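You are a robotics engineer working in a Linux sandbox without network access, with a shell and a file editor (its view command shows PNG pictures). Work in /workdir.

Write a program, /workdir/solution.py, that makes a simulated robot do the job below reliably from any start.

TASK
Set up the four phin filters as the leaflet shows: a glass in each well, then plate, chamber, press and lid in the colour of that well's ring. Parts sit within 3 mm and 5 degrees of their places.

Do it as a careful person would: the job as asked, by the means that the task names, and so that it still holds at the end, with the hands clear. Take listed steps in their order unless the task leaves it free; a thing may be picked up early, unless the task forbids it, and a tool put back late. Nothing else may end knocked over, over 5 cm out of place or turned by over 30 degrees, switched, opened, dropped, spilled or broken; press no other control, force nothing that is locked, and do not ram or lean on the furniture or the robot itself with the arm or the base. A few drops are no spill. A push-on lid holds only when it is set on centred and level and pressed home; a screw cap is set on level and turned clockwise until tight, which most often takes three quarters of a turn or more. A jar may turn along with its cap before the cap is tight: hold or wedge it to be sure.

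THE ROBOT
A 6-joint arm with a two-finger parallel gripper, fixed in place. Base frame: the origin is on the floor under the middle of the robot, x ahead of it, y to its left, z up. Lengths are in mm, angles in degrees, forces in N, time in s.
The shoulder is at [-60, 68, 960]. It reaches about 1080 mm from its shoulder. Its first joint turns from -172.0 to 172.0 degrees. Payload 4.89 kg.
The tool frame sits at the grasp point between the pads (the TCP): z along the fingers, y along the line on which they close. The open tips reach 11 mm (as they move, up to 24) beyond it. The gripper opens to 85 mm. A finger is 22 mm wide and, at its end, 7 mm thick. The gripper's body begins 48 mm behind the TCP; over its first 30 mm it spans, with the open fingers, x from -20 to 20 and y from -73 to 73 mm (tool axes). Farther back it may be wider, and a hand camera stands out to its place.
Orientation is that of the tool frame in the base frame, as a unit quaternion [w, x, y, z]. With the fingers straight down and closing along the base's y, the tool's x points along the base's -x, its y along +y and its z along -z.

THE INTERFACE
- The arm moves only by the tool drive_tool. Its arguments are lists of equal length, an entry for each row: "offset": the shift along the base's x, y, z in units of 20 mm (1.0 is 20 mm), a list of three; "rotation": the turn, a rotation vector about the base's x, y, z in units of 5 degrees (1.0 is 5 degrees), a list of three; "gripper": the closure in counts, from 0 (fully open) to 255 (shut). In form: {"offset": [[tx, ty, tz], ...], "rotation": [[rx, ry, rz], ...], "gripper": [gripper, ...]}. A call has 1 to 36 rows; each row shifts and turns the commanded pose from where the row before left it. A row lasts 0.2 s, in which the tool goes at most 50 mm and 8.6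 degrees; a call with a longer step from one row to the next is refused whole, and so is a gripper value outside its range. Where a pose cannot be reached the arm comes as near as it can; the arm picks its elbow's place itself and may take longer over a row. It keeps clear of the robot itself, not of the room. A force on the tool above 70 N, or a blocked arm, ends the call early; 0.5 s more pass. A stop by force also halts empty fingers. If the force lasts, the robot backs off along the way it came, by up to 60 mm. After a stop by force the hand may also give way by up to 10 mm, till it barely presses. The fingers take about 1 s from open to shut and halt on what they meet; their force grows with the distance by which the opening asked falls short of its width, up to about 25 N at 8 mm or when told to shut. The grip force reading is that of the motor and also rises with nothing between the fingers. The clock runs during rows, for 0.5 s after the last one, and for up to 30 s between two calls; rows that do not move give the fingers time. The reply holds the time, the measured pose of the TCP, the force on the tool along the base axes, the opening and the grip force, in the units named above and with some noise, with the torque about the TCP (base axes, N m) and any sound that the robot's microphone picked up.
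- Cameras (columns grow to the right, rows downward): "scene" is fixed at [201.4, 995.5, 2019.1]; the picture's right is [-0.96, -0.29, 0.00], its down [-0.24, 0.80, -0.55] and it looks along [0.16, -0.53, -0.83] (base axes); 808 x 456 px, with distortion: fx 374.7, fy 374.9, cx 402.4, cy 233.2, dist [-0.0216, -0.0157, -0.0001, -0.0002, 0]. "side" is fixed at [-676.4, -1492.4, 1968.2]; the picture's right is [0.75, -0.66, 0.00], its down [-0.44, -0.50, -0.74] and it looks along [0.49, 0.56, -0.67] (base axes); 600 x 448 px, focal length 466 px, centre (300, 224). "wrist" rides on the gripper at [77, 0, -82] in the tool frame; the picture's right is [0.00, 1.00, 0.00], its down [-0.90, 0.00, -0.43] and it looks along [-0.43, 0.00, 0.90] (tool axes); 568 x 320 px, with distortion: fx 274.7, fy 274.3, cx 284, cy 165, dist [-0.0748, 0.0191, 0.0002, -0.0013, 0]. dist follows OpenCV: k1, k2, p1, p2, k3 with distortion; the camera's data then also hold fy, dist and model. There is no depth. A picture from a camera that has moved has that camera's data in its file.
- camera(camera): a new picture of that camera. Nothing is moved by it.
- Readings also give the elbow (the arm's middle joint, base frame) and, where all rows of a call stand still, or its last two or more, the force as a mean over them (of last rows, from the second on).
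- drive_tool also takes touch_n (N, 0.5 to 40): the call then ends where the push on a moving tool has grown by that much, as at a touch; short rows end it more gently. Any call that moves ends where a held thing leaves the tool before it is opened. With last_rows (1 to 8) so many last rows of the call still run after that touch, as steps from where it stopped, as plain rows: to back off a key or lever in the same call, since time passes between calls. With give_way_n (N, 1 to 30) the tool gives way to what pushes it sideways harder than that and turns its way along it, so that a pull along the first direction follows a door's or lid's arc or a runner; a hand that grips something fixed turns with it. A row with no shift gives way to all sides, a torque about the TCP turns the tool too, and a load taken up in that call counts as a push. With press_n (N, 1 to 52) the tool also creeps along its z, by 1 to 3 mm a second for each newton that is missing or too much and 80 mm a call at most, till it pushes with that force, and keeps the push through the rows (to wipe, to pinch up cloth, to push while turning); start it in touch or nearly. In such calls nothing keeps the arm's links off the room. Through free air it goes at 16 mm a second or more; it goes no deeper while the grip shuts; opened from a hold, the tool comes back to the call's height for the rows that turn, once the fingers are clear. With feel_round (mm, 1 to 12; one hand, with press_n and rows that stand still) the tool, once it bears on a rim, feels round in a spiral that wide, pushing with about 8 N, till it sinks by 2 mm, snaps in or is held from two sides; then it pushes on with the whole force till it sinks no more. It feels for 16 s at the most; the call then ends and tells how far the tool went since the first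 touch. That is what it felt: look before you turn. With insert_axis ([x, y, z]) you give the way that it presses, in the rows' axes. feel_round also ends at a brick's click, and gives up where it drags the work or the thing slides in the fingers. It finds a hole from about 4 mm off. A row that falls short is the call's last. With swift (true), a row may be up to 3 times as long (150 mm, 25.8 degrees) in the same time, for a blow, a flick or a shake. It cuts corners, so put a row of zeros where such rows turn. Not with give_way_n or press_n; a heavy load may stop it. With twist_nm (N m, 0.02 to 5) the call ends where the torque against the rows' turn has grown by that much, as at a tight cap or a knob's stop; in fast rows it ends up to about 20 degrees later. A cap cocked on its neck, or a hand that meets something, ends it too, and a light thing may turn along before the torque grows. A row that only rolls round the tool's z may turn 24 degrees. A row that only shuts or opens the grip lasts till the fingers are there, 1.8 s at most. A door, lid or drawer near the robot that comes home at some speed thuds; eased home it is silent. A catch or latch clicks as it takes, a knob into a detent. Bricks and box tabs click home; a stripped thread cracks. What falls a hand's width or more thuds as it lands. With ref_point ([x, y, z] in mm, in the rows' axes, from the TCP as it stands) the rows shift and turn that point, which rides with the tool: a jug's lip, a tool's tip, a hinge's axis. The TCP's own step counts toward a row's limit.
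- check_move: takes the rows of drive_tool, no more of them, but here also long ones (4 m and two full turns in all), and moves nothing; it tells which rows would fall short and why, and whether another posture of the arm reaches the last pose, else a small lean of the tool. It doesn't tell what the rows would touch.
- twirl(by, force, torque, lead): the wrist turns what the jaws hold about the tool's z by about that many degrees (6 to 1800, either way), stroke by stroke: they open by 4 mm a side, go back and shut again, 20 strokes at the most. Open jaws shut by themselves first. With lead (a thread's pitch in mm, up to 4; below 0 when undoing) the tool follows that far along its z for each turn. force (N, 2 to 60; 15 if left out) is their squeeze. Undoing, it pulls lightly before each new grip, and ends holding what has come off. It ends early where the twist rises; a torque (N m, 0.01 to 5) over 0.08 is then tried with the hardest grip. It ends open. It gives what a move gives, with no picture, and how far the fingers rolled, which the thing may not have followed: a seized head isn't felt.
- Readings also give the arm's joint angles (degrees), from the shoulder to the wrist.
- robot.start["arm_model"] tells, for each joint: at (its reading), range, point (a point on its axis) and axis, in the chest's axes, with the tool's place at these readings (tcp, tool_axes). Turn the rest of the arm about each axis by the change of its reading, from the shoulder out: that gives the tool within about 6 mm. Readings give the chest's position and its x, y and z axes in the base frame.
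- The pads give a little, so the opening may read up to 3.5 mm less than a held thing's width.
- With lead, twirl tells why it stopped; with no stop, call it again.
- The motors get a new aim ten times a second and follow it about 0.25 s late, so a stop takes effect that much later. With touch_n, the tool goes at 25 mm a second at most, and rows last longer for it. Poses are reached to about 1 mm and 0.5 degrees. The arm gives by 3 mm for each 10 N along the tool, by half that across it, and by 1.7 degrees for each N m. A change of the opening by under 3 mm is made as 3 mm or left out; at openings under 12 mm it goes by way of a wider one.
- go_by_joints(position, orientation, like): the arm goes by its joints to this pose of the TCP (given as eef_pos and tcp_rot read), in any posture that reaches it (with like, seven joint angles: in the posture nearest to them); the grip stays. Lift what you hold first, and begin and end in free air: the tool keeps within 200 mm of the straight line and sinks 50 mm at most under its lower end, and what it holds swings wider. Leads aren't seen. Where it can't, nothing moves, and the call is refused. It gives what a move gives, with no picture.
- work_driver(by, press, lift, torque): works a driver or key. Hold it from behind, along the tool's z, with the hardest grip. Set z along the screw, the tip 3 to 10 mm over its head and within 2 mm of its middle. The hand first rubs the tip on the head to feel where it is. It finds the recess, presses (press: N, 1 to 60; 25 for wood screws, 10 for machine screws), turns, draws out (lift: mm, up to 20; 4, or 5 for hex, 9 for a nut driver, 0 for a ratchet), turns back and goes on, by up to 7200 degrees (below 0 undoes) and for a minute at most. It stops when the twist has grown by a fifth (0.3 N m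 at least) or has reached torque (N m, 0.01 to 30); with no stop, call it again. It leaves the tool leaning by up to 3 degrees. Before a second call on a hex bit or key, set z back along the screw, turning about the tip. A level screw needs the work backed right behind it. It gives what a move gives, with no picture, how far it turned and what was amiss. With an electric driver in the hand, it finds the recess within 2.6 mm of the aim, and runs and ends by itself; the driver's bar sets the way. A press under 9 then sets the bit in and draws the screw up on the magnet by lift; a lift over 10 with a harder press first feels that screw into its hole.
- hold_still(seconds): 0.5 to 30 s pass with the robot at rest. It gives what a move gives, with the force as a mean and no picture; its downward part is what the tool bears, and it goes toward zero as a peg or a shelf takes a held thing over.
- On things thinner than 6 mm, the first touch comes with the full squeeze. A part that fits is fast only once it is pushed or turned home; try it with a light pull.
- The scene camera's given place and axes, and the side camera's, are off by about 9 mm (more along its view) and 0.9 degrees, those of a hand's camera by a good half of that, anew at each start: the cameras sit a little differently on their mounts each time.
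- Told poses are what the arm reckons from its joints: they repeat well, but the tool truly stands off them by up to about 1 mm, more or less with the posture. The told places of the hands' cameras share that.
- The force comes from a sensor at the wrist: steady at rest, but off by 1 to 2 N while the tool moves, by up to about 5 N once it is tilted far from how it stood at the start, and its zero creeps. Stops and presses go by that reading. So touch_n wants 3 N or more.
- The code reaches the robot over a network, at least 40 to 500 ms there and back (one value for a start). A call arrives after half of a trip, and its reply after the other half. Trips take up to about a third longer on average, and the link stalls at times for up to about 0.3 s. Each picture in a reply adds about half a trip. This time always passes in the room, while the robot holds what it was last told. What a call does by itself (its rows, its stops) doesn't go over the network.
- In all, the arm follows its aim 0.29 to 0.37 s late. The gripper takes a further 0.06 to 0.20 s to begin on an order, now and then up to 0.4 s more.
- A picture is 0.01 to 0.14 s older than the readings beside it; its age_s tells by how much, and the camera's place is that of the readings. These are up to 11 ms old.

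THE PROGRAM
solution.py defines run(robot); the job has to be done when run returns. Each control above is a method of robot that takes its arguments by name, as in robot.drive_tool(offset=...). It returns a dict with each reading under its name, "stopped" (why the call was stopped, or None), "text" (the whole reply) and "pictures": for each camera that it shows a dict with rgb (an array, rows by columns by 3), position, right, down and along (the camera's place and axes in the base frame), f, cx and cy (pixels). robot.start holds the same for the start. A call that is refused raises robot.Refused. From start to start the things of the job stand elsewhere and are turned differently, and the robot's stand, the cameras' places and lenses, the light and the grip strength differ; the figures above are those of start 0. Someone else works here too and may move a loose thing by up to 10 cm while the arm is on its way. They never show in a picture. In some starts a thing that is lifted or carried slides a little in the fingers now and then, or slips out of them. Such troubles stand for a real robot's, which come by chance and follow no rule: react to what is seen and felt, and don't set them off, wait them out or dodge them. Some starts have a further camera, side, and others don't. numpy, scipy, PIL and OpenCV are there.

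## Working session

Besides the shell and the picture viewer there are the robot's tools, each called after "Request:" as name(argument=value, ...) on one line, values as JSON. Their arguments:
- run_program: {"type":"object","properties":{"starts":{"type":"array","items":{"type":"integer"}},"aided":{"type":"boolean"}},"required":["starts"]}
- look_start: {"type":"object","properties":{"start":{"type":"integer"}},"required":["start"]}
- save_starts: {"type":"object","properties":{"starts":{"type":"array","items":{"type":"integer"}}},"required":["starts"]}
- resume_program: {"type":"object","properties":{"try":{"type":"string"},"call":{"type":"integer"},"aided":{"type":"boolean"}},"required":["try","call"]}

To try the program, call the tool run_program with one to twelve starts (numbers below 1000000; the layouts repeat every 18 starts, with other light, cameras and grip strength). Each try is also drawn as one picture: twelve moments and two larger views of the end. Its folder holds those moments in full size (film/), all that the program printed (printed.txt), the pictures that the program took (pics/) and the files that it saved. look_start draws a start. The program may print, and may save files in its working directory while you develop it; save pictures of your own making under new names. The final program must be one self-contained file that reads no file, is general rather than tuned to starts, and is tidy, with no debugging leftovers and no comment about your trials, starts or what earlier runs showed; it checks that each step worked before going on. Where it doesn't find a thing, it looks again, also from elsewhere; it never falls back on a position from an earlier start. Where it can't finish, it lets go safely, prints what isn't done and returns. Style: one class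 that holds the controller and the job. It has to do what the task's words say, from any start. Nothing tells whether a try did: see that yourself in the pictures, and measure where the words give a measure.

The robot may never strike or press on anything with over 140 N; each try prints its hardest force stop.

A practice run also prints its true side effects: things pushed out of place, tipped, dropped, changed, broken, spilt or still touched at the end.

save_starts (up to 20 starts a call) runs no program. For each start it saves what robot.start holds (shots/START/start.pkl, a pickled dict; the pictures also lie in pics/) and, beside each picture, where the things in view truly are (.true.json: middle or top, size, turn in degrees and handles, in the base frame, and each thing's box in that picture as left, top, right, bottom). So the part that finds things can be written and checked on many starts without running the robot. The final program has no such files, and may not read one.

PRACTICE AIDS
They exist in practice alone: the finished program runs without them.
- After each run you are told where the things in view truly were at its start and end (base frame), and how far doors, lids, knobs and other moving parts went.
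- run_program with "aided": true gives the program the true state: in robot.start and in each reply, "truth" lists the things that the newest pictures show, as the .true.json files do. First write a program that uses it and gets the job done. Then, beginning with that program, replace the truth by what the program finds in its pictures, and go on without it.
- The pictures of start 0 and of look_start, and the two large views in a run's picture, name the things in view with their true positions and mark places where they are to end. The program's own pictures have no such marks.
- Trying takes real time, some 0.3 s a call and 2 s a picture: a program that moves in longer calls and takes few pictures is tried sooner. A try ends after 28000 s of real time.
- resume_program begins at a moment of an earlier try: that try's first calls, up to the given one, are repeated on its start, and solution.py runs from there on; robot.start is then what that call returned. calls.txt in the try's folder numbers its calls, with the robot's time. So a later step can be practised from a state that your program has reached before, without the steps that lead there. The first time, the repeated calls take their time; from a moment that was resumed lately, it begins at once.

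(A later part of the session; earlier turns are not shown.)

```bash
cd /workdir && wc -l vision.py controller.py debug.py && cat vision.py
```

```text
  340 vision.py
  550 controller.py
   59 debug.py
  949 total
from collections import namedtuple
from functools import lru_cache
from itertools import combinations
from types import SimpleNamespace as Record

import cv2
import numpy as np
from scipy.optimize import least_squares
from scipy.spatial.transform import Rotation

UP = np.array([0.0, 0.0, 1.0])
COLOURS = ("red", "gold", "green", "blue")
ORDER = ("glass", "plate", "chamber", "press", "lid")

# Every part is a solid of revolution; points are (radius, height over its foot) in mm.
#   section: its cut outline      edges: circles that show as edges
#   walls: cones whose outlines show      marks: the edges by which it is searched for
#   paint: circles on which its colour is read
Shape = namedtuple("Shape", "section edges walls marks paint")
SHAPES = {
    "ring": Shape(
        section=(),
        edges=((38.2, 0), (26.3, 0)), walls=(),
        marks=((38.2, 0), (26.3, 0)), paint=((30, 0), (35, 0))),
    "glass": Shape(
        section=(),
        edges=((28.4, 75), (25.6, 75)), walls=(((24.6, 4), (28.1, 72)),),
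        marks=((28.2, 75), (25.6, 75)), paint=((27, 75), (20, 75))),
    "plate": Shape(
        section=((0, 0), (23.5, 0), (23.5, 7), (38.2, 7), (38.2, 9.3), (27.8, 9.3), (27.8, 18),
                 (26.2, 18), (26.2, 9), (0, 9)),
        edges=((38.2, 9.3), (27.8, 18), (26.1, 17.3), (22, 9.3), (23.5, 0)), walls=(),
        marks=((38.2, 9.3), (26.6, 17)), paint=((34, 9.3), (26.8, 18), (23, 9))),
    "chamber": Shape(
        section=((0, 0), (24, 0), (25.3, 53), (28, 53), (28, 54), (23.6, 54), (22.7, 3), (0, 3)),
        edges=((28, 54), (23.6, 54), (24, 0)), walls=(((24.1, 3), (25.3, 50)),),
        marks=((28, 54), (23.6, 54)), paint=((25.8, 54), (20, 54))),
    "press": Shape(
        section=((0, 0), (21, 0), (21, 2.7), (2.7, 2.7), (2.7, 30), (6.3, 30), (6.3, 40), (5.3, 42), (0, 42)),
        edges=((21, 2.7), (5.3, 41.7), (6.3, 30.3)), walls=(((2.7, 5), (2.7, 29)), ((6.3, 31), (6.3, 40))),
        marks=((21, 2.7), (21, 2.7), (5.3, 41.7)), paint=((19, 3), (3, 42), (3, 30))),
    "lid": Shape(
        section=((0, 0), (21.5, 0), (21.5, 5), (29.3, 5), (29.3, 6.2), (18, 10), (6.5, 12), (6.9, 21.9),
                 (4, 23.5), (0, 24)),
        edges=((29.3, 6.2), (6.9, 21.9), (6.5, 12), (21.5, 0)), walls=(((6.6, 13), (6.9, 21)),),
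        marks=((29.3, 6.2), (29.3, 6.2), (6.9, 21.9)), paint=((26, 7.5), (19, 10))),
}


def unit(v):
    return v / np.maximum(np.linalg.norm(v, axis=-1, keepdims=True), 1e-9)


def frame_of(axis):
    """A rotation matrix whose z is the given axis."""
    x = unit(np.cross([0, 1, 0], axis) if abs(axis[1]) < 0.9 else np.cross(axis, UP))
    return np.c_[x, np.cross(axis, x), axis]


def circle(radius, height, count):
    a = np.linspace(0, 2 * np.pi, count, endpoint=False)
    return np.c_[radius * np.cos(a), radius * np.sin(a), np.full(count, float(height))]


def tip_reach(opening):
    """How far the finger tips stand beyond the TCP at an opening."""
    return np.interp(opening, (12, 18, 45, 55, 65, 85), (24.3, 24.2, 21.7, 19.9, 17.8, 11.1))


def finger_boxes(opening):
    """Boxes (lowest corner, highest corner) round the fingers, in the tool frame."""
    half, tip = opening / 2, tip_reach(opening)
    boxes = []
    for low, high in (((-12, half, tip - 40), (12, half + 12, tip)),
                      ((-18, half + 2, -60), (18, half + 32, tip - 38))):
        boxes += [(low, high), ((low[0], -high[1], low[2]), (high[0], -low[1], high[2]))]
    return np.array(boxes, float)


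def white_of(picture):
    """The colour cast of a picture."""
    rgb = picture["rgb"].reshape(-1, 3).astype(float)
    rgb = np.vstack([rgb[rgb.min(1) > 50], np.ones(3)])
    return np.median(rgb / rgb.mean(1, keepdims=True), 0)


def make_view(picture, tcp, axes, opening, white):
    """A wrist picture with its gradients, its colour classes and the tool's pose."""
    rgb = picture["rgb"].astype(np.float32) / white.astype(np.float32)
    soft = cv2.GaussianBlur(rgb, (0, 0), 0.6)
    gradient = [cv2.Sobel(soft, cv2.CV_32F, *d, scale=1 / 8) for d in ((1, 0), (0, 1))]
    hue, sat, value = cv2.split(cv2.cvtColor(soft, cv2.COLOR_RGB2HSV))
    classes = np.dstack([
        ((hue > 335) | (hue < 8)) & (sat > 0.35) & (value > 45),
        (hue > 28) & (hue < 62) & ((sat > 0.55) & (value > 60) | (sat > 0.2) & (value > 225)),
        (hue > 115) & (hue < 175) & (sat > 0.38) & (value > 25),
        (hue > 195) & (hue < 255) & (sat > 0.3) & (value > 45),
    ]).astype(np.float32)
    pale = ((hue > 65) & (hue < 190) & (sat > 0.05) & (sat < 0.38)).astype(np.float32)
    return Record(rgb=rgb, gradient=gradient, classes=classes, pale=pale, tcp=tcp, axes=axes, opening=opening,
                  focal=np.array([picture["f"], picture.get("fy", picture["f"])]),
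                  centre=np.array([picture["cx"], picture["cy"]]) - 0.5,
                  dist=np.array(picture.get("dist", np.zeros(5)), float))


def mount_camera(view, place, turn):
    """Puts the view's camera at a place and turn given in the tool frame."""
    view.eye, view.cam = view.tcp + view.axes @ place, view.axes @ turn
    return view


def distort(view, x, y):
    k1, k2, p1, p2, k3 = view.dist
    r = np.minimum(x * x + y * y, 2.5)
    gain = 1 + r * (k1 + r * (k2 + r * k3))
    return x * gain + 2 * p1 * x * y + p2 * (r + 2 * x * x), y * gain + p1 * (r + 2 * y * y) + 2 * p2 * x * y


def project(view, points):
    q = (points - view.eye) @ view.cam
    depth = np.maximum(q[..., 2], 1.0)
    x, y = np.clip(q[..., 0] / depth, -3, 3), np.clip(q[..., 1] / depth, -3, 3)
    return np.stack(distort(view, x, y), -1) * view.focal + view.centre


def rays(view, pixels):
    goal = (np.asarray(pixels, float) - view.centre) / view.focal
    q = goal.copy()
    for _ in range(8):
        q += goal - np.stack(distort(view, q[..., 0], q[..., 1]), -1)
    return unit(np.concatenate([q, np.ones_like(q[..., :1])], -1) @ view.cam.T)


def on_level(view, pixels, z):
    d = rays(view, pixels)
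    return view.eye + d * (z - view.eye[2]) / np.minimum(d[..., 2:], -0.05)


def sample(image, pixels):
    grid = pixels.astype(np.float32)
    flat = grid.ndim == 2
    out = cv2.remap(image, grid[:, None] if flat else grid, None, cv2.INTER_LINEAR)
    return out[:, 0] if flat else out


def in_sight(view, points):
    """Which points lie in the picture and not behind a finger."""
    pixels = project(view, points)
    seen = ((pixels > 3) & (pixels < np.array(view.rgb.shape[1::-1]) - 4)).all(-1)
    eye = (view.eye - view.tcp) @ view.axes
    way = (points - view.eye) @ view.axes + 1e-9
    for low, high in finger_boxes(view.opening):
        a, b = (low - 1.2 - eye) / way, (high + 1.2 - eye) / way
        enter, leave = np.minimum(a, b).max(-1), np.maximum(a, b).min(-1)
        seen &= ~((enter < leave) & (enter < 1) & (leave > 0))
    return seen


@lru_cache(None)
def solid(kind):
    """The part's section as a mask, four cells a millimetre, by height and radius."""
    mask = np.zeros((330, 170), np.uint8)
    if SHAPES[kind].section:
        cv2.fillPoly(mask, [np.round(np.array(SHAPES[kind].section) * 4 + (0, 4)).astype(np.int32)], 1)
    return cv2.erode(mask, np.ones((3, 3), np.uint8)).astype(bool)


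def hidden_by(kind, points, eye):
    """Which points a part hides from the eye; all in the part's own frame."""
    path = points[:, None] + unit(eye - points)[:, None] * np.arange(0.5, 90, 0.6)[:, None]
    r = np.minimum(np.hypot(path[..., 0], path[..., 1]) * 4 + 0.5, 169).astype(int)
    z = np.clip(path[..., 2] * 4 + 4.5, 0, 329).astype(int)
    return solid(kind)[z, r].any(1)


def outline(view, kind, foot, axis=UP, cover=()):
    """The part's edge points that the view shows, in its own frame, and their normals in the picture."""
    frame = frame_of(axis)
    eye = (view.eye - foot) @ frame
    points, tangents = [], []
    for r, z in SHAPES[kind].edges:
        ring = circle(r, z, int(16 + 2 * r))
        points.append(ring)
        tangents.append(np.cross(UP, ring) / r)
    for (r0, z0), (r1, z1) in SHAPES[kind].walls:
        cosine = (r0 + (r1 - r0) * (eye[2] - z0) / (z1 - z0)) / max(np.hypot(eye[0], eye[1]), 1e-6)
        for side in (-1, 1) if abs(cosine) < 0.85 else ():
            a = np.arctan2(eye[1], eye[0]) + side * np.arccos(cosine)
            ends = np.array([[r * np.cos(a), r * np.sin(a), z] for r, z in ((r0, z0), (r1, z1))])
            line = np.linspace(*ends, int((z1 - z0) / 3) + 2)
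            points.append(line)
            tangents.append(np.tile(unit(ends[1] - ends[0]), (len(line), 1)))
    group = np.concatenate([np.full(len(p), i) for i, p in enumerate(points)])
    points, tangents = np.vstack(points), np.vstack(tangents)
    world = foot + points @ frame.T
    shown = ~hidden_by(kind, points, eye)
    for other, place in cover:
        shown &= ~hidden_by(other, world - place, view.eye - place)
    keep = shown & in_sight(view, world)
    along = unit(project(view, world + 0.1 * tangents @ frame.T) - project(view, world))
    return Record(points=points[keep], normals=(along[:, ::-1] * (1, -1))[keep], group=group[keep],
                  share=keep.sum() / max(shown.sum(), 1))


def edge_peaks(view, pixels, normals, reach):
    """Edges that cross each normal: their offsets along it and their strengths (0 to 1), row by row."""
    steps = np.arange(-reach - 1, reach + 1.01, 0.5)
    grid = pixels[:, None] + steps[:, None] * normals[:, None]
    gx, gy = (sample(g, grid) for g in view.gradient)
    nx, ny = normals[:, 0, None, None], normals[:, 1, None, None]
    across = np.linalg.norm(gx * nx + gy * ny, axis=2)
    askew = np.linalg.norm(gx * ny - gy * nx, axis=2)[:, 2:-2]
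    before, here, after = across[:, :-4], across[:, 2:-2], across[:, 4:]
    peak = (here > across[:, 1:-3]) & (here >= across[:, 3:-1])
    shift = np.clip(0.5 * (before - after) / np.minimum(before - 2 * here + after, -1e-6), -0.5, 0.5)
    strength = np.maximum(here - 1.5 * askew - 0.5, 0)
    strength = peak * strength / (strength + 5)
    best = np.argsort(-strength, axis=1)[:, :int(reach / 1.5) + 2]
    return np.take_along_axis(steps[2:-2] + shift, best, 1), np.take_along_axis(strength, best, 1)


def align(offsets, strengths, jacobian, error, doubt, blur):
    """The change of the parameters that lays the outline on the edges. `error` is how far the
    parameters now lie from what was expected, `doubt` how far they may."""
    step = np.zeros(jacobian.shape[1])
    for width in np.geomspace(blur, 0.5, 10):
        miss = offsets - (jacobian @ step)[:, None]
        vote = strengths * np.exp(-0.5 * (miss / width) ** 2)
        vote /= vote.sum(1, keepdims=True) + 0.12
        weight = vote.sum(1) / (2 * width) ** 2
        pull = (vote * miss).sum(1) / (2 * width) ** 2
        normal = jacobian.T @ (jacobian * weight[:, None]) + np.diag(doubt ** -2.0)
        step += np.linalg.solve(normal, jacobian.T @ pull - (error + step) / doubt ** 2)
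    return step


def agreement(offsets, strengths, shifts, width=0.9):
    """For each outline point, how well an edge lies at the given shift along its normal."""
    return (np.minimum(strengths * 2.5, 1) * np.exp(-0.5 * ((offsets - shifts[..., None]) / width) ** 2)).max(-1)


def fit_part(views, kind, foot, axis=UP, doubt=(5, 5, 0.01, 0.01, 0.01), search=3.0, cover=(), basis=np.eye(3)):
    """Fits a part's pose to the edges in some views. `doubt` bounds the shifts (mm) along the columns
    of `basis` and the tilts (degrees) about its first two; `search` is how far off the guess may be."""
    foot, axis, doubt = np.array(foot, float), np.array(axis, float), np.array(doubt, float)
    error, result = np.zeros(5), Record(kind=kind, foot=foot, axis=axis, score=0.0, share=0.0)
    middle = max(z for _, z in SHAPES[kind].edges) * 0.8
    for stage in range(4):
        rows, shares = [], []
        for view in views:
            line = outline(view, kind, foot, axis, cover)
            shares.append(line.share)
            if len(line.points) < 20:
                continue
            world = foot + line.points @ frame_of(axis).T
            pixels = project(view, world)
            lever = world - foot - middle * axis
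            moves = list(basis.T) + [np.radians(1) * np.cross(b, lever) for b in basis.T[:2]]
            jacobian = np.stack([((project(view, world + m) - pixels) * line.normals).sum(1) for m in moves], 1)
            reach = 3 + (np.ceil(search * np.abs(jacobian[:, :2]).max()) if stage == 0 else 0)
            rows.append((*edge_peaks(view, pixels, line.normals, reach), jacobian))
        if not rows:
            return result
        width = min(r[0].shape[1] for r in rows)
        offsets, strengths = (np.vstack([r[i][:, :width] for r in rows]) for i in (0, 1))
        jacobian = np.vstack([r[2] for r in rows])
        if stage == 0:
            spans = [np.linspace(-search, search, 2 * int(search / 0.7) + 1) if d > 1.5 else [0] for d in doubt[:3]]
            grid = np.stack(np.meshgrid(*spans, [0], [0]), -1).reshape(-1, 5)
            fits = [agreement(offsets[::2], strengths[::2], g @ jacobian[::2].T, 1.2).mean(1)
                    for g in np.array_split(grid, len(grid) // 500 + 1)]
            step = grid[np.argmax(np.concatenate(fits))]
        elif stage < 3:
            step = align(offsets, strengths, jacobian, error, doubt, 1.4 if stage == 1 else 0.8)
        else:
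            score = agreement(offsets, strengths, np.zeros(len(offsets))).mean()
            return Record(kind=kind, foot=foot, axis=axis, score=score, share=max(shares))
        error += step
        tilted = Rotation.from_rotvec(basis[:, :2] @ step[3:], degrees=True).apply(axis)
        foot, axis = foot + basis @ step[:3] + middle * (axis - tilted), tilted


def colour_shares(view, kind, foot, axis=UP):
    """The share of each colour, and last of the glass's tint, on the part's surface."""
    points = foot + np.vstack([circle(r, z, 24) for r, z in SHAPES[kind].paint]) @ frame_of(axis).T
    points = points[in_sight(view, points)]
    if len(points) < 8:
        return np.zeros(5)
    pixels = project(view, points)
    return np.r_[sample(view.classes, pixels).mean(0), sample(view.pale, pixels).mean()]


def candidates(view, kind, level, around, span, count=8):
    """Places within `span` of `around` where an upright part of a kind may stand on a level."""
    cell = max(1.0, (view.eye[2] - level) / 250)
    ticks = np.arange(-span - 42, span + 42, cell)
    grid = np.stack(np.meshgrid(around[0] + ticks, around[1] + ticks, [0.0]), -1)[:, :, 0]
    total, fields = 0, {}
    for r, z in SHAPES[kind].marks:
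        if z not in fields:
            plane = grid + (0, 0, level + z)
            flat = cv2.GaussianBlur(sample(view.rgb, project(view, plane)), (0, 0), 0.7)
            seen = cv2.resize(in_sight(view, plane[::3, ::3]).astype(np.float32), flat.shape[1::-1])
            gx, gy = (cv2.Sobel(flat, cv2.CV_32F, *d, scale=1 / 8) for d in ((1, 0), (0, 1)))
            power = (gx * gx + gy * gy).sum(2) + 9
            fields[z] = (seen * (gx * gx - gy * gy).sum(2) / power, seen * 2 * (gx * gy).sum(2) / power)
        half = int(r / cell) + 3
        x, y = np.meshgrid(*[np.arange(-half, half + 1, dtype=np.float32)] * 2)
        band = np.exp(-0.5 * ((np.hypot(x, y) - r / cell) / 0.9) ** 2)
        band /= band.sum()
        turn = 2 * np.arctan2(y, x)
        for field, wave in zip(fields[z], (np.cos(turn), np.sin(turn))):
            total = total + cv2.filter2D(field, -1, band * wave, borderType=cv2.BORDER_CONSTANT)
    total /= len(SHAPES[kind].marks)
    peaks = (total == cv2.dilate(total, np.ones((11, 11), np.uint8))) & (total > 0.27)
    order = np.argsort(-total[peaks])[:count]
    return grid[peaks][order] + (0, 0, level), total[peaks][order]


def find_parts(view, kind, level, around, span, least=0.6):
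    """Upright parts of a kind on a level, each with its colour (None for a glass)."""
    found = []
    for place in candidates(view, kind, level, around, span)[0]:
        shares = colour_shares(view, kind, place)
        if (shares[4] if kind == "glass" else shares[:4].max()) < 0.15:
            continue
        fit = fit_part([view], kind, place, doubt=(5, 5, 1, 0.01, 0.01))
        fit.colour = None if kind == "glass" else COLOURS[np.argmax(shares[:4])]
        fit.paint = shares
        if fit.score > least and fit.share > 0.5:
            found.append(fit)
    return found


def overlap(view, part, other):
    """Whether two findings are of one thing: they stand in one place, or share a colour and a line of sight."""
    rim = project(view, part.foot + SHAPES[part.kind].marks[0][1] * UP)
    behind = on_level(view, rim, other.foot[2] + SHAPES[other.kind].marks[0][1])
    in_line = part.view is view and part.colour == other.colour and np.hypot(*(behind - other.foot)[:2]) < 30
    return in_line or np.hypot(*(part.foot - other.foot)[:2]) < 32
```

```bash
cd /workdir && cat controller.py
```

```text
# How a part is gripped and where it goes, in mm.
#   width: between the pads      tip: height of the finger tips over its foot
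#   slack: how much wider the fingers open to let it go
#   entry, seat: height of its foot over the rings as it enters what is below, and when it is home
Grip = namedtuple("Grip", "width tip slack entry seat")
GRIPS = {
    "ring": Grip(0, 0, 0, 0, 0),
    "glass": Grip(56.4, 50, 7, 0, -13.7),
    "plate": Grip(56.1, 11, 7, 61.3, 54.2),
    "chamber": Grip(51.6, 32, 7, 72.2, 63.3),
    "press": Grip(12.9, 34.5, 3.4, 117.3, 66.3),
    "lid": Grip(13.6, 14, 7, 117.3, 111.2),
}
LAYERS = ("ring",) + ORDER
HEIGHT = {kind: max(z for _, z in shape.edges + shape.section) for kind, shape in SHAPES.items()}
RADIUS = {kind: max(r for r, _ in shape.edges) for kind, shape in SHAPES.items()}
TRAY_DEPTH = 22.0
WELL_PITCH = 104.2

SHOULDER = np.array([60.0, 0.0, 960.0])
DOWN = Rotation.from_quat([0, 1, 0, 0])
MOUNT = np.array([77.0, 0.0, -81.5])
HAND_BOXES = np.array([((-22, -73, -80), (22, 73, -48)), ((-48, -73, -250), (48, 73, -78)),
                       ((20, -50, -120), (105, 50, -62))], float)


# A pose of the tool is (x, y, z, yaw, pitch, roll); with no turns the fingers point down.
def turn_of(pose):
    return Rotation.from_euler("ZYX", np.asarray(pose)[..., 3:], degrees=True) * DOWN


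def raised(pose, height):
    return pose + (0, 0, height, 0, 0, 0)


def azimuth(place):
    return np.degrees(np.arctan2(place[1] - SHOULDER[1], place[0] - SHOULDER[0]))


def apart(a, b):
    """The level distance between two places."""
    return np.linalg.norm(np.asarray(a)[..., :2] - np.asarray(b)[..., :2], axis=-1)


def lean(axis):
    return np.degrees(np.arccos(np.clip(axis[2], -1, 1)))


def spare_reach(pose):
    """How much farther the arm could stretch at a pose, and how much farther its last joint could turn."""
    along = turn_of(pose).apply(UP)
    wrist = pose[:3] - 242.1 * along - SHOULDER
    heading = np.arctan2(wrist[1], wrist[0]) - np.arcsin(134 / max(np.hypot(*wrist[:2]), 134))
    side = np.array([-np.sin(heading), np.cos(heading), 0])
    arm = wrist - 100 * unit(np.cross(along, side))
    return 809 - np.linalg.norm(arm - side * (arm @ side)), 164 - abs(np.degrees(heading) - pose[3])


def within_reach(pose):
    """The pose, drawn toward the shoulder as far as the arm's length asks."""
    pose = np.array(pose, float)
    for _ in range(6):
        pose[:2] += unit(pose[:2] - SHOULDER[:2]) * min(spare_reach(pose)[0], 0)
    return pose


def eased(start, goal, step=34.0):
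    """Poses along a straight way that begins and ends slowly. The short last step makes the arm arrive exactly."""
    length = max(np.linalg.norm(goal[:3] - start[:3]), np.linalg.norm(goal[3:] - start[3:]) * step / 7.5)
    marks = [0.0]
    while length - marks[-1] > 4.5:
        marks.append(marks[-1] + min(step, 6 + marks[-1], max(0.6 * (length - marks[-1]), 2)))
    return start + np.r_[np.array(marks[1:]) / max(length, 1), 1][:, None] * (goal - start)


def clearance(pose, opening, points):
    """The gap between the hand and the nearest of some points."""
    local = turn_of(pose).inv().apply(points - pose[:3])[:, None]
    boxes = np.vstack([finger_boxes(opening), HAND_BOXES])
    outside = np.maximum(np.maximum(boxes[:, 0] - local, local - boxes[:, 1]), 0)
    return np.linalg.norm(outside, axis=2).min(initial=100)


class PhinSetter:
    """Drives the arm, keeps track of the parts and builds the four filters layer by layer."""

    def __init__(self, robot):
        self.robot = robot
        self.read(robot.start)
        self.count = 0
        self.told_turn = turn_of(self.pose).inv() * self.camera_turn(robot.start["pictures"]["wrist"])
        self.mount = (MOUNT, self.told_turn.as_matrix())
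        self.white = None
        self.wells = {}
        self.layers = dict.fromkeys(COLOURS, 0)
        self.loose = []
        self.vacated = []
        self.held = None

    # ----- the arm

    def read(self, reply):
        self.state, self.opening = reply, reply["gripper_width"]
        angles = (Rotation.from_quat(np.roll(reply["tcp_rot"], -1)) * DOWN.inv()).as_euler("ZYX", degrees=True)
        joints = reply["joint angles"]
        angles[0] += 360 * np.round((joints[0] - joints[6] - angles[0]) / 360)
        self.pose = np.r_[reply["eef_pos"], angles]

    def drive(self, poses, **options):
        """Runs rows through the poses; False if something stopped them."""
        poses = np.vstack([self.pose, poses, poses[-1]])
        turns = turn_of(poses)
        offsets = np.diff(poses[:, :3], axis=0) / 20
        rotations = (turns[1:] * turns[:-1].inv()).as_rotvec(degrees=True) / 5
        for rows in np.array_split(np.arange(len(offsets)), -(-len(offsets) // 36)):
            self.read(self.robot.drive_tool(offset=offsets[rows].tolist(), rotation=rotations[rows].tolist(),
                                            gripper=[self.count] * len(rows), **options))
            if self.state["stopped"] or "out of reach" in self.state["text"]:
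                return False
        return True

    def move(self, goal, step=34.0):
        return self.drive([within_reach(p) for p in eased(self.pose, goal, step)])

    def feel_to(self, goal, step=3.0):
        """Creeps toward a pose; False if the hand touches something on the way."""
        rows = int(np.linalg.norm(goal[:3] - self.pose[:3]) / step) + 1
        return self.drive(np.linspace(self.pose, goal, rows + 1)[1:], touch_n=4)

    def travel(self, goal):
        """Goes up, across and down to a pose, over all that stands on the table."""
        hang = 28 if self.held is None else max(28, np.linalg.norm(self.held.foot) + 3)
        start, end = (np.r_[p[:2], max(p[2], self.skyline(p) + hang), p[3:]] for p in (self.pose, goal))
        across = eased(start, end)
        across[:, 2] = np.maximum(across[:, 2], [self.skyline(p) + hang for p in across])
        path = [*eased(self.pose, start), *across, *eased(end, goal)]
        return self.drive([within_reach(p) for p in path])

    def set_opening(self, width):
        self.count = int(np.clip(round(3 * (85.2 - width)), 0, 255))
        self.read(self.robot.drive_tool(offset=[[0, 0, 0]], rotation=[[0, 0, 0]], gripper=[self.count]))

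    # ----- the camera

    @staticmethod
    def camera_turn(picture):
        return Rotation.from_matrix(np.c_[picture["right"], picture["down"], picture["along"]])

    def look(self):
        picture = self.robot.camera(camera="wrist")["pictures"]["wrist"]
        white = white_of(picture) if self.white is None else self.white
        axes = (self.camera_turn(picture) * self.told_turn.inv()).as_matrix()
        view = make_view(picture, self.pose[:3], axes, self.opening, white)
        view.white = white
        return mount_camera(view, *self.mount)

    def viewpoint(self, target, depth, yaw, pitch, roll=0.0, above=0.0):
        """The pose from which the camera, `depth` higher than a target, sees it `above` degrees over its middle."""
        pose = np.array([0, 0, 0, yaw, pitch, roll], float)
        place, turn = self.mount
        ray = turn_of(pose).apply(turn @ (0, -np.tan(np.radians(above)), 1))
        pose[:3] = target + ray * depth / ray[2] - turn_of(pose).apply(place)
        return pose

    # ----- the carrier

    def rings_in(self, view, level, around, span):
        """The carrier's rings that a view shows, by colour."""
        rings = {}
        for place in candidates(view, "ring", level, around, span)[0]:
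            if colour_shares(view, "ring", place)[:4].max() > 0.5:
                ring = fit_part([view], "ring", place, doubt=(5, 5, 10, 0.01, 0.01), search=5)
                shares = colour_shares(view, "ring", ring.foot)[:4]
                if ring.score > 0.85 and ring.share > 0.6 and shares.max() > 0.5:
                    rings[COLOURS[np.argmax(shares)]] = ring.foot
        return rings

    def rings_anywhere(self, view):
        """The most rings of the right spacing that a view shows on any one level."""
        best = {}
        for depth in np.geomspace(240, 520, 22):
            level = view.eye[2] - depth
            rings = self.rings_in(view, level, on_level(view, view.centre, level), depth * 0.9)
            gaps = [apart(a, b) / WELL_PITCH for a, b in combinations(rings.values(), 2)]
            if len(rings) > len(best) and all(min(abs(g - 1), abs(g - 2 ** 0.5)) < 0.08 for g in gaps):
                best = rings
            if len(best) == 4:
                break
        return best

    def find_carrier(self):
        """Looks round the robot until all four rings are in one picture."""
        height, first = max(self.pose[2], 1040), azimuth(self.pose)
        self.move(raised(self.pose, height - self.pose[2]))
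        for radius, pitch in ((560, 10), (400, 15), (680, 0)):
            for heading in sorted(np.arange(-120, 121, 40), key=lambda h: abs(h - first / 2) + abs(h) / 3):
                way = np.array([np.cos(np.radians(heading)), np.sin(np.radians(heading))])
                goal = np.r_[SHOULDER[:2] + radius * way, height, heading, pitch, 0]
                for _ in range(3):
                    self.swing(goal)
                    view = self.look()
                    rings = self.rings_anywhere(view)
                    if len(rings) == 4:
                        self.wells, self.white = rings, view.white
                        return True
                    if not rings:
                        break
                    middle = np.mean(list(rings.values()), 0)
                    goal = self.viewpoint(middle, height + 90 - middle[2], azimuth(middle), 10)
        return False

    def swing(self, goal):
        """Goes to a pose on a curve round the robot."""
        while abs(azimuth(goal) - azimuth(self.pose)) > 60:
            by = np.copysign(45, azimuth(goal) - azimuth(self.pose))
            place = SHOULDER + Rotation.from_euler("z", by, degrees=True).apply(self.pose[:3] - SHOULDER)
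            if not self.move(np.r_[place, azimuth(place), 0, 0]):
                return
        self.move(goal)

    @property
    def middle(self):
        return np.mean(list(self.wells.values()), 0)

    def calibrate(self):
        """Finds the camera's true mount, and the wells, from the rings as seen from several sides."""
        sightings = []
        for turn, pitch in ((0, -10), (70, 8), (140, 22), (-70, 8), (-150, 22), (0, 12)):
            self.move(self.viewpoint(self.middle, 230, azimuth(self.middle) + turn, pitch, above=4))
            view = self.look()
            for colour, foot in self.rings_in(view, self.middle[2], self.middle, 120).items():
                sightings.append((view, COLOURS.index(colour), (foot - view.eye) @ view.cam))
        if len(sightings) < 12:
            return False

        def unpack(x):
            turn = self.told_turn * Rotation.from_rotvec(x[3:6], degrees=True)
            return x[:3], turn.as_matrix(), np.c_[x[7:].reshape(4, 2), np.full(4, x[6])]

        def misses(x):
            place, turn, wells = unpack(x)
            miss = np.array([((wells[i] - v.tcp) @ v.axes - place) @ turn - seen for v, i, seen in sightings])
            sight = unit(np.array([seen for _, _, seen in sightings]))
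            return (miss - 0.8 * sight * (miss * sight).sum(1, keepdims=True)).ravel()

        guess = np.r_[MOUNT, 0, 0, 0, self.middle[2], np.ravel([self.wells[c][:2] for c in COLOURS])]
        fit = least_squares(misses, guess, loss="soft_l1", f_scale=0.3)
        place, turn, wells = unpack(fit.x)
        self.mount, self.wells = (place, turn), dict(zip(COLOURS, wells))
        return np.median(np.abs(fit.fun)) < 0.4

    def top_of(self, colour):
        """The height of the stack in a well."""
        return self.wells[colour][2] + max(GRIPS[k].seat + HEIGHT[k] for k in LAYERS[:self.layers[colour] + 1])

    def skyline(self, place):
        """The height at which anything passes safely over a place."""
        tops = [self.middle[2] - TRAY_DEPTH + HEIGHT[kind] for kind in self.kinds_left()]
        tops += [self.top_of(c) - 0.7 * max(apart(place, well) - 130, 0) for c, well in self.wells.items()]
        return max(tops + [self.middle[2]]) + 22

    def see_layer(self, view, colour, layer):
        """The part of a layer as a view shows it in a well; None unless it sits there properly."""
        kind, well = LAYERS[layer], self.wells[colour]
        seat = well + GRIPS[kind].seat * UP
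        cover = (("chamber", well + GRIPS["chamber"].seat * UP),) if kind == "press" else ()
        part = fit_part([view], kind, seat, doubt=(4, 4, 1.5, 2, 2), search=4, cover=cover)
        part.paint = colour_shares(view, kind, part.foot, part.axis)
        self.note("layer", colour, part, seat)
        coloured = kind == "glass" or part.paint[COLOURS.index(colour)] > 0.3
        seated = apart(part.foot, seat) < 4 and abs(part.foot[2] - seat[2]) < 3 and lean(part.axis) < 4
        return part if part.score > (0.3 if kind == "press" else 0.55) and coloured and seated else None

    def over_well(self, colour, layer, yaw, pitch=0.0, roll=0.0):
        """The pose from which the camera sees a layer of a stack beside whatever is held."""
        kind = LAYERS[layer]
        target = self.wells[colour] + (GRIPS[kind].seat + SHAPES[kind].marks[0][1]) * UP
        return self.viewpoint(target, 205, yaw, pitch, roll, above=19)

    # ----- the loose parts

    def kinds_left(self):
        return ORDER[min(self.layers.values()):]

    def scan(self, view):
        """Brings the list of loose parts up to date with a view."""
        level = self.middle[2] - TRAY_DEPTH
        around = on_level(view, view.centre - (0, 20), level)
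        found = []
        for kind in self.kinds_left():
            for part in find_parts(view, kind, level, around, min(view.eye[2] - level, 260), least=0.55):
                painted = part.paint[4] > 0.75 if kind == "glass" else part.paint[:4].max() > 0.4
                if painted and apart(part.foot, list(self.wells.values())).min() > 70:
                    part.trust, part.view = part.score * part.share ** 0.5, view
                    found.append(part)
        for part in self.loose:
            if outline(view, part.kind, part.foot).share > 0.8 and apart(part.foot, view.eye) < 220:
                part.trust *= 0.6
        kept = []
        for part in sorted(self.loose + found, key=lambda p: -p.trust):
            if part.trust > 0.25 and not any(overlap(view, part, other) for other in kept):
                kept.append(part)
        self.loose = kept

    def forget(self, part):
        self.loose = [p for p in self.loose if p is not part]

    def wanted(self, kind, colour):
        """The loose parts that would do, the surest first."""
        return [p for p in self.loose if p.kind == kind and p.colour in (None, colour)]

    def lookouts(self):
        """Poses from which to search the table on both sides of the carrier, the likeliest first."""
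        for ahead, yaw, pitch in ((-70, 0, 12), (-30, 35, 5), (-190, -25, 15)):
            for side in (-190, -360, 190, 360) if ahead == -70 else (480, 330, 160, 0, -160, -330, -480):
                yield np.r_[self.middle + (ahead, side, 190), yaw, pitch, 0]

    def search(self, done):
        """Looks from one place after another until `done` holds."""
        self.set_opening(85)
        for pose in self.lookouts():
            if done():
                break
            self.travel(pose)
            self.scan(self.look())
        return done()

    def obstacles(self, but):
        """Points on the loose parts and the stacks near a part."""
        things = [(p.kind, p.foot) for p in self.loose if p is not but]
        things += [(kind, well + GRIPS[kind].seat * UP) for c, well in self.wells.items()
                   for kind in LAYERS[:self.layers[c] + 1] if apart(well, but.foot) > 20]
        rims = [foot + circle(r, z - drop, 24) for kind, foot in things if apart(foot, but.foot) < 170
                for r, z in SHAPES[kind].edges[:3] for drop in (0, 15, 30)]
        return np.vstack(rims + [but.foot - 500 * UP])

    # ----- gripping

    def grasp_pose(self, part, yaw, pitch):
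        """The pose in which the closed fingers hold a part."""
        grip, pose = GRIPS[part.kind], np.array([0, 0, 0, yaw, pitch, 0.0])
        along = turn_of(pose).apply(UP)
        slant = along - part.axis * (along @ part.axis)
        tip = grip.tip - (3 if part.kind == "press" and abs(pitch) > 6 else 0)
        tips = part.foot + part.axis * (tip + 11 * np.linalg.norm(slant)) + 12 * slant
        pose[:3] = tips - along * tip_reach(grip.width)
        return pose

    def plan_grasp(self, part):
        """The grasp that is in reach, leans least and keeps the hand clear of the neighbours."""
        points, opening = self.obstacles(part), GRIPS[part.kind].width + 17
        ahead, plans = azimuth(part.foot), []
        turns = [(t, p) for t in range(-90, 91, 10) for p in (0, -5, -10)]
        turns += [(t, p) for t in (*range(-170, -119, 10), *range(120, 151, 10)) for p in range(12, 40, 3)]
        for turn, pitch in turns:
            pose = self.grasp_pose(part, ahead + turn, pitch)
            if min(*spare_reach(pose), *spare_reach(raised(pose, 70))) > 0:
                gap = clearance(pose, opening, points)
                plans.append((abs(pitch) + 0.03 * abs(turn) + 0.15 * max(14 - gap, 0) ** 2, gap, pose))
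        return min(plans, key=lambda plan: plan[0])[1:] if plans else (0, None)

    def fetch(self, kind, colour):
        """Goes to a part until it is seen from close by where it was expected, and picks it up."""
        for _ in range(8):
            if not self.wanted(kind, colour) and not self.search(lambda: self.wanted(kind, colour)):
                return False
            part = self.wanted(kind, colour)[0]
            gap, grasp = self.plan_grasp(part)
            if grasp is None:
                self.forget(part)
                continue
            self.set_opening(max(GRIPS[kind].width + 17, 73))
            if not self.travel(raised(grasp, 70)):
                continue
            view = self.look()
            self.scan(view)
            for seen in self.wanted(kind, colour):
                if seen.view is view and apart(seen.foot, part.foot) < 8:
                    grasp = self.grasp_pose(seen, *grasp[3:5])
                    clear = clearance(grasp, GRIPS[kind].width + 17, self.obstacles(seen)) > min(gap - 3, 7)
                    if clear and self.pick(seen, grasp):
                        return True
                    break
        return False

    def pick(self, part, grasp):
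        """Comes down round a part, checks that it's between the fingers, grips it and lifts it."""
        grip = GRIPS[part.kind]
        self.set_opening(grip.width + 17)
        self.move(raised(grasp, 62))
        if self.feel_to(grasp, 4.5):
            seen = fit_part([self.look()], part.kind, part.foot, part.axis, doubt=(4, 4, 1, 0.01, 0.01), search=5)
            self.note("at", part.colour, seen, part.foot)
            if seen.score > 0.5 and apart(seen.foot, part.foot) < 6:
                if apart(seen.foot, part.foot) > 1.5:
                    self.feel_to(np.r_[grasp[:2] + (seen.foot - part.foot)[:2], grasp[2:]])
                self.set_opening(0)
                if abs(self.opening - grip.width) < 3.5:
                    back = turn_of(self.pose).inv()
                    self.held = Record(kind=part.kind, colour=part.colour, axis=back.apply(seen.axis),
                                       foot=back.apply(seen.foot - self.pose[:3]) * (1, 0, 1))
                    self.forget(part)
                    self.vacated.append(part.foot)
                    self.move(raised(self.pose, 60), 15)
                    return True
                self.set_opening(grip.width + 17)
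        self.move(raised(self.pose, 70), 15)
        return False

    def holding(self):
        """Whether the fingers still have the part between them."""
        if self.held and self.opening < GRIPS[self.held.kind].width - 8:
            self.held = None
        return self.held is not None

    def see_held(self, view):
        """Measures how the part lies in the fingers; False if it isn't seen there."""
        held = self.held
        pivot = np.array([0, 0, tip_reach(self.opening) - 4])

        def fit(tilt, doubt, search):
            turn = Rotation.from_euler("y", tilt, degrees=True)
            foot, axis = pivot + turn.apply(held.foot - pivot), turn.apply(held.axis)
            return fit_part([view], held.kind, view.tcp + view.axes @ foot, view.axes @ axis, doubt, search,
                            basis=view.axes)

        best = unmoved = fit(0, (0.4,) * 5, 1)
        for tilt, search in ((0, 3), (0, 9), (8, 9), (-8, 9), (16, 9), (-16, 9), (26, 9), (-26, 9)):
            slid = fit(tilt, (4, 0.7, 4, 0.7, 5), search)
            if slid.score > max(unmoved.score + 0.1, best.score):
                best = slid
        self.note("held", held.colour, best, view)
        if best.score > 0.5:
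            held.foot, held.axis = (best.foot - view.tcp) @ view.axes, best.axis @ view.axes
        return best.score > 0.5

    def upright_pose(self, foot):
        """The pose in which the held part stands upright with its foot at a place."""
        x, y, z = DOWN.apply(self.held.axis)
        pitch, roll = -np.degrees(np.arctan2(x, np.hypot(y, z))), np.degrees(np.arctan2(y, z))
        turn = 0 if pitch < 9 else -160 if self.pose[3] < azimuth(foot) else 145
        pose = np.array([0, 0, 0, azimuth(foot) + turn, pitch, roll])
        pose[:3] = foot - turn_of(pose).apply(self.held.foot)
        return pose

    def held_foot(self):
        return self.pose[:3] + turn_of(self.pose).apply(self.held.foot)

    # ----- setting down

    def lower(self, foot):
        """Lowers the held part until it bears on something; how far it then is above the place."""
        for _ in range(3):
            before = self.pose[2]
            self.feel_to(self.upright_pose(foot - 6 * UP))
            if self.held_foot()[2] < foot[2] + 1.5 or before - self.pose[2] < 1 or not self.holding():
                break
        return self.held_foot()[2] - foot[2] if self.holding() else np.inf

    def release(self):
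        """Opens the fingers just enough and draws them straight up."""
        self.set_opening(self.opening + GRIPS[self.held.kind].slack)
        self.held = None
        self.move(raised(self.pose, 40), 8)

    def set_aside(self):
        """Stands the held part on a free place near the robot from which another part was taken."""
        held = self.held
        free = [spot for spot in self.vacated if all(apart(spot, p.foot) > 62 for p in self.loose)]
        for spot in sorted(free, key=lambda s: apart(s, self.pose) + 20 * max(apart(s, SHOULDER) - 860, 0))[:4]:
            if not self.travel(self.viewpoint(spot, 230, *self.upright_pose(spot)[3:], above=19)):
                break
            view = self.look()
            self.see_held(view)
            self.scan(view)
            self.loose = [p for p in self.loose if p.view is not view or apart(p.foot, self.pose) > 25]
            if all(apart(spot, p.foot) > 62 for p in self.loose):
                self.travel(self.upright_pose(spot + 25 * UP))
                if self.holding() and self.lower(spot) < 4:
                    self.release()
                    self.loose.insert(0, Record(kind=held.kind, colour=held.colour, foot=spot, axis=UP,
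                                                trust=0.9, view=None))
                    return True
        return False

    def place(self, colour):
        """Sets the held part on the stack in a well; True once it is seen to sit there."""
        layer, grip, well = self.layers[colour], GRIPS[self.held.kind], self.wells[colour]
        for nudge in ((0, 0), (0, 0), (1, 0), (-1, 0), (0, 1), (0, -1)):
            self.travel(self.over_well(colour, layer, *self.upright_pose(well)[3:]))
            if not self.holding():
                return False
            view = self.look()
            below = self.see_layer(view, colour, layer - (self.held.kind == "lid"))
            if not self.see_held(view) or below is None:
                return False
            mouth = below.foot + below.axis * HEIGHT[below.kind]
            shift = (well - mouth)[:2] / 2
            seat = np.r_[mouth[:2] + shift / max(np.linalg.norm(shift) / 0.6, 1) + nudge, well[2] + grip.seat]
            entry = seat + (grip.entry - grip.seat) * UP
            self.travel(self.upright_pose(entry + 14 * UP))
            if not self.holding() or not self.see_held(self.look()):
                return False
            self.move(self.upright_pose(entry + 7 * UP))
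            miss = self.lower(seat)
            self.note("seat", colour, miss, self.held)
            if not self.holding():
                return False
            if miss < min((grip.entry - grip.seat) / 2, 6):
                self.release()
                self.set_opening(73)
                self.layers[colour] += 1
                self.travel(self.over_well(colour, layer + 1, self.pose[3], self.pose[4]))
                return self.see_layer(self.look(), colour, layer + 1) is not None
            self.move(self.upright_pose(entry + 14 * UP), 8)
        return False

    # ----- the job

    def install(self, colour):
        kind = ORDER[self.layers[colour]]
        if not self.fetch(kind, colour):
            return False
        if kind == "press" and lean(-self.held.axis) > 6:
            if not (self.set_aside() and self.fetch(kind, colour)):
                return False
        return self.place(colour)

    def note(self, *what):
        pass

    def run(self):
        if not self.find_carrier() or not (self.calibrate() or self.calibrate()):
            print("Not done: the carrier with its four rings wasn't found.")
            return
        self.search(lambda: sum(p.trust > 0.6 for p in self.loose) >= 20 or self.pose[1] > self.middle[1] + 250)
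        for layer in range(5):
            for colour in COLOURS:
                if self.layers[colour] == layer:
                    ok = self.install(colour)
                    self.note("install", colour, layer, ok)
                    if self.held:
                        self.set_aside()
        self.travel(raised(self.pose, 60))


def run(robot):
    PhinSetter(robot).run()
```

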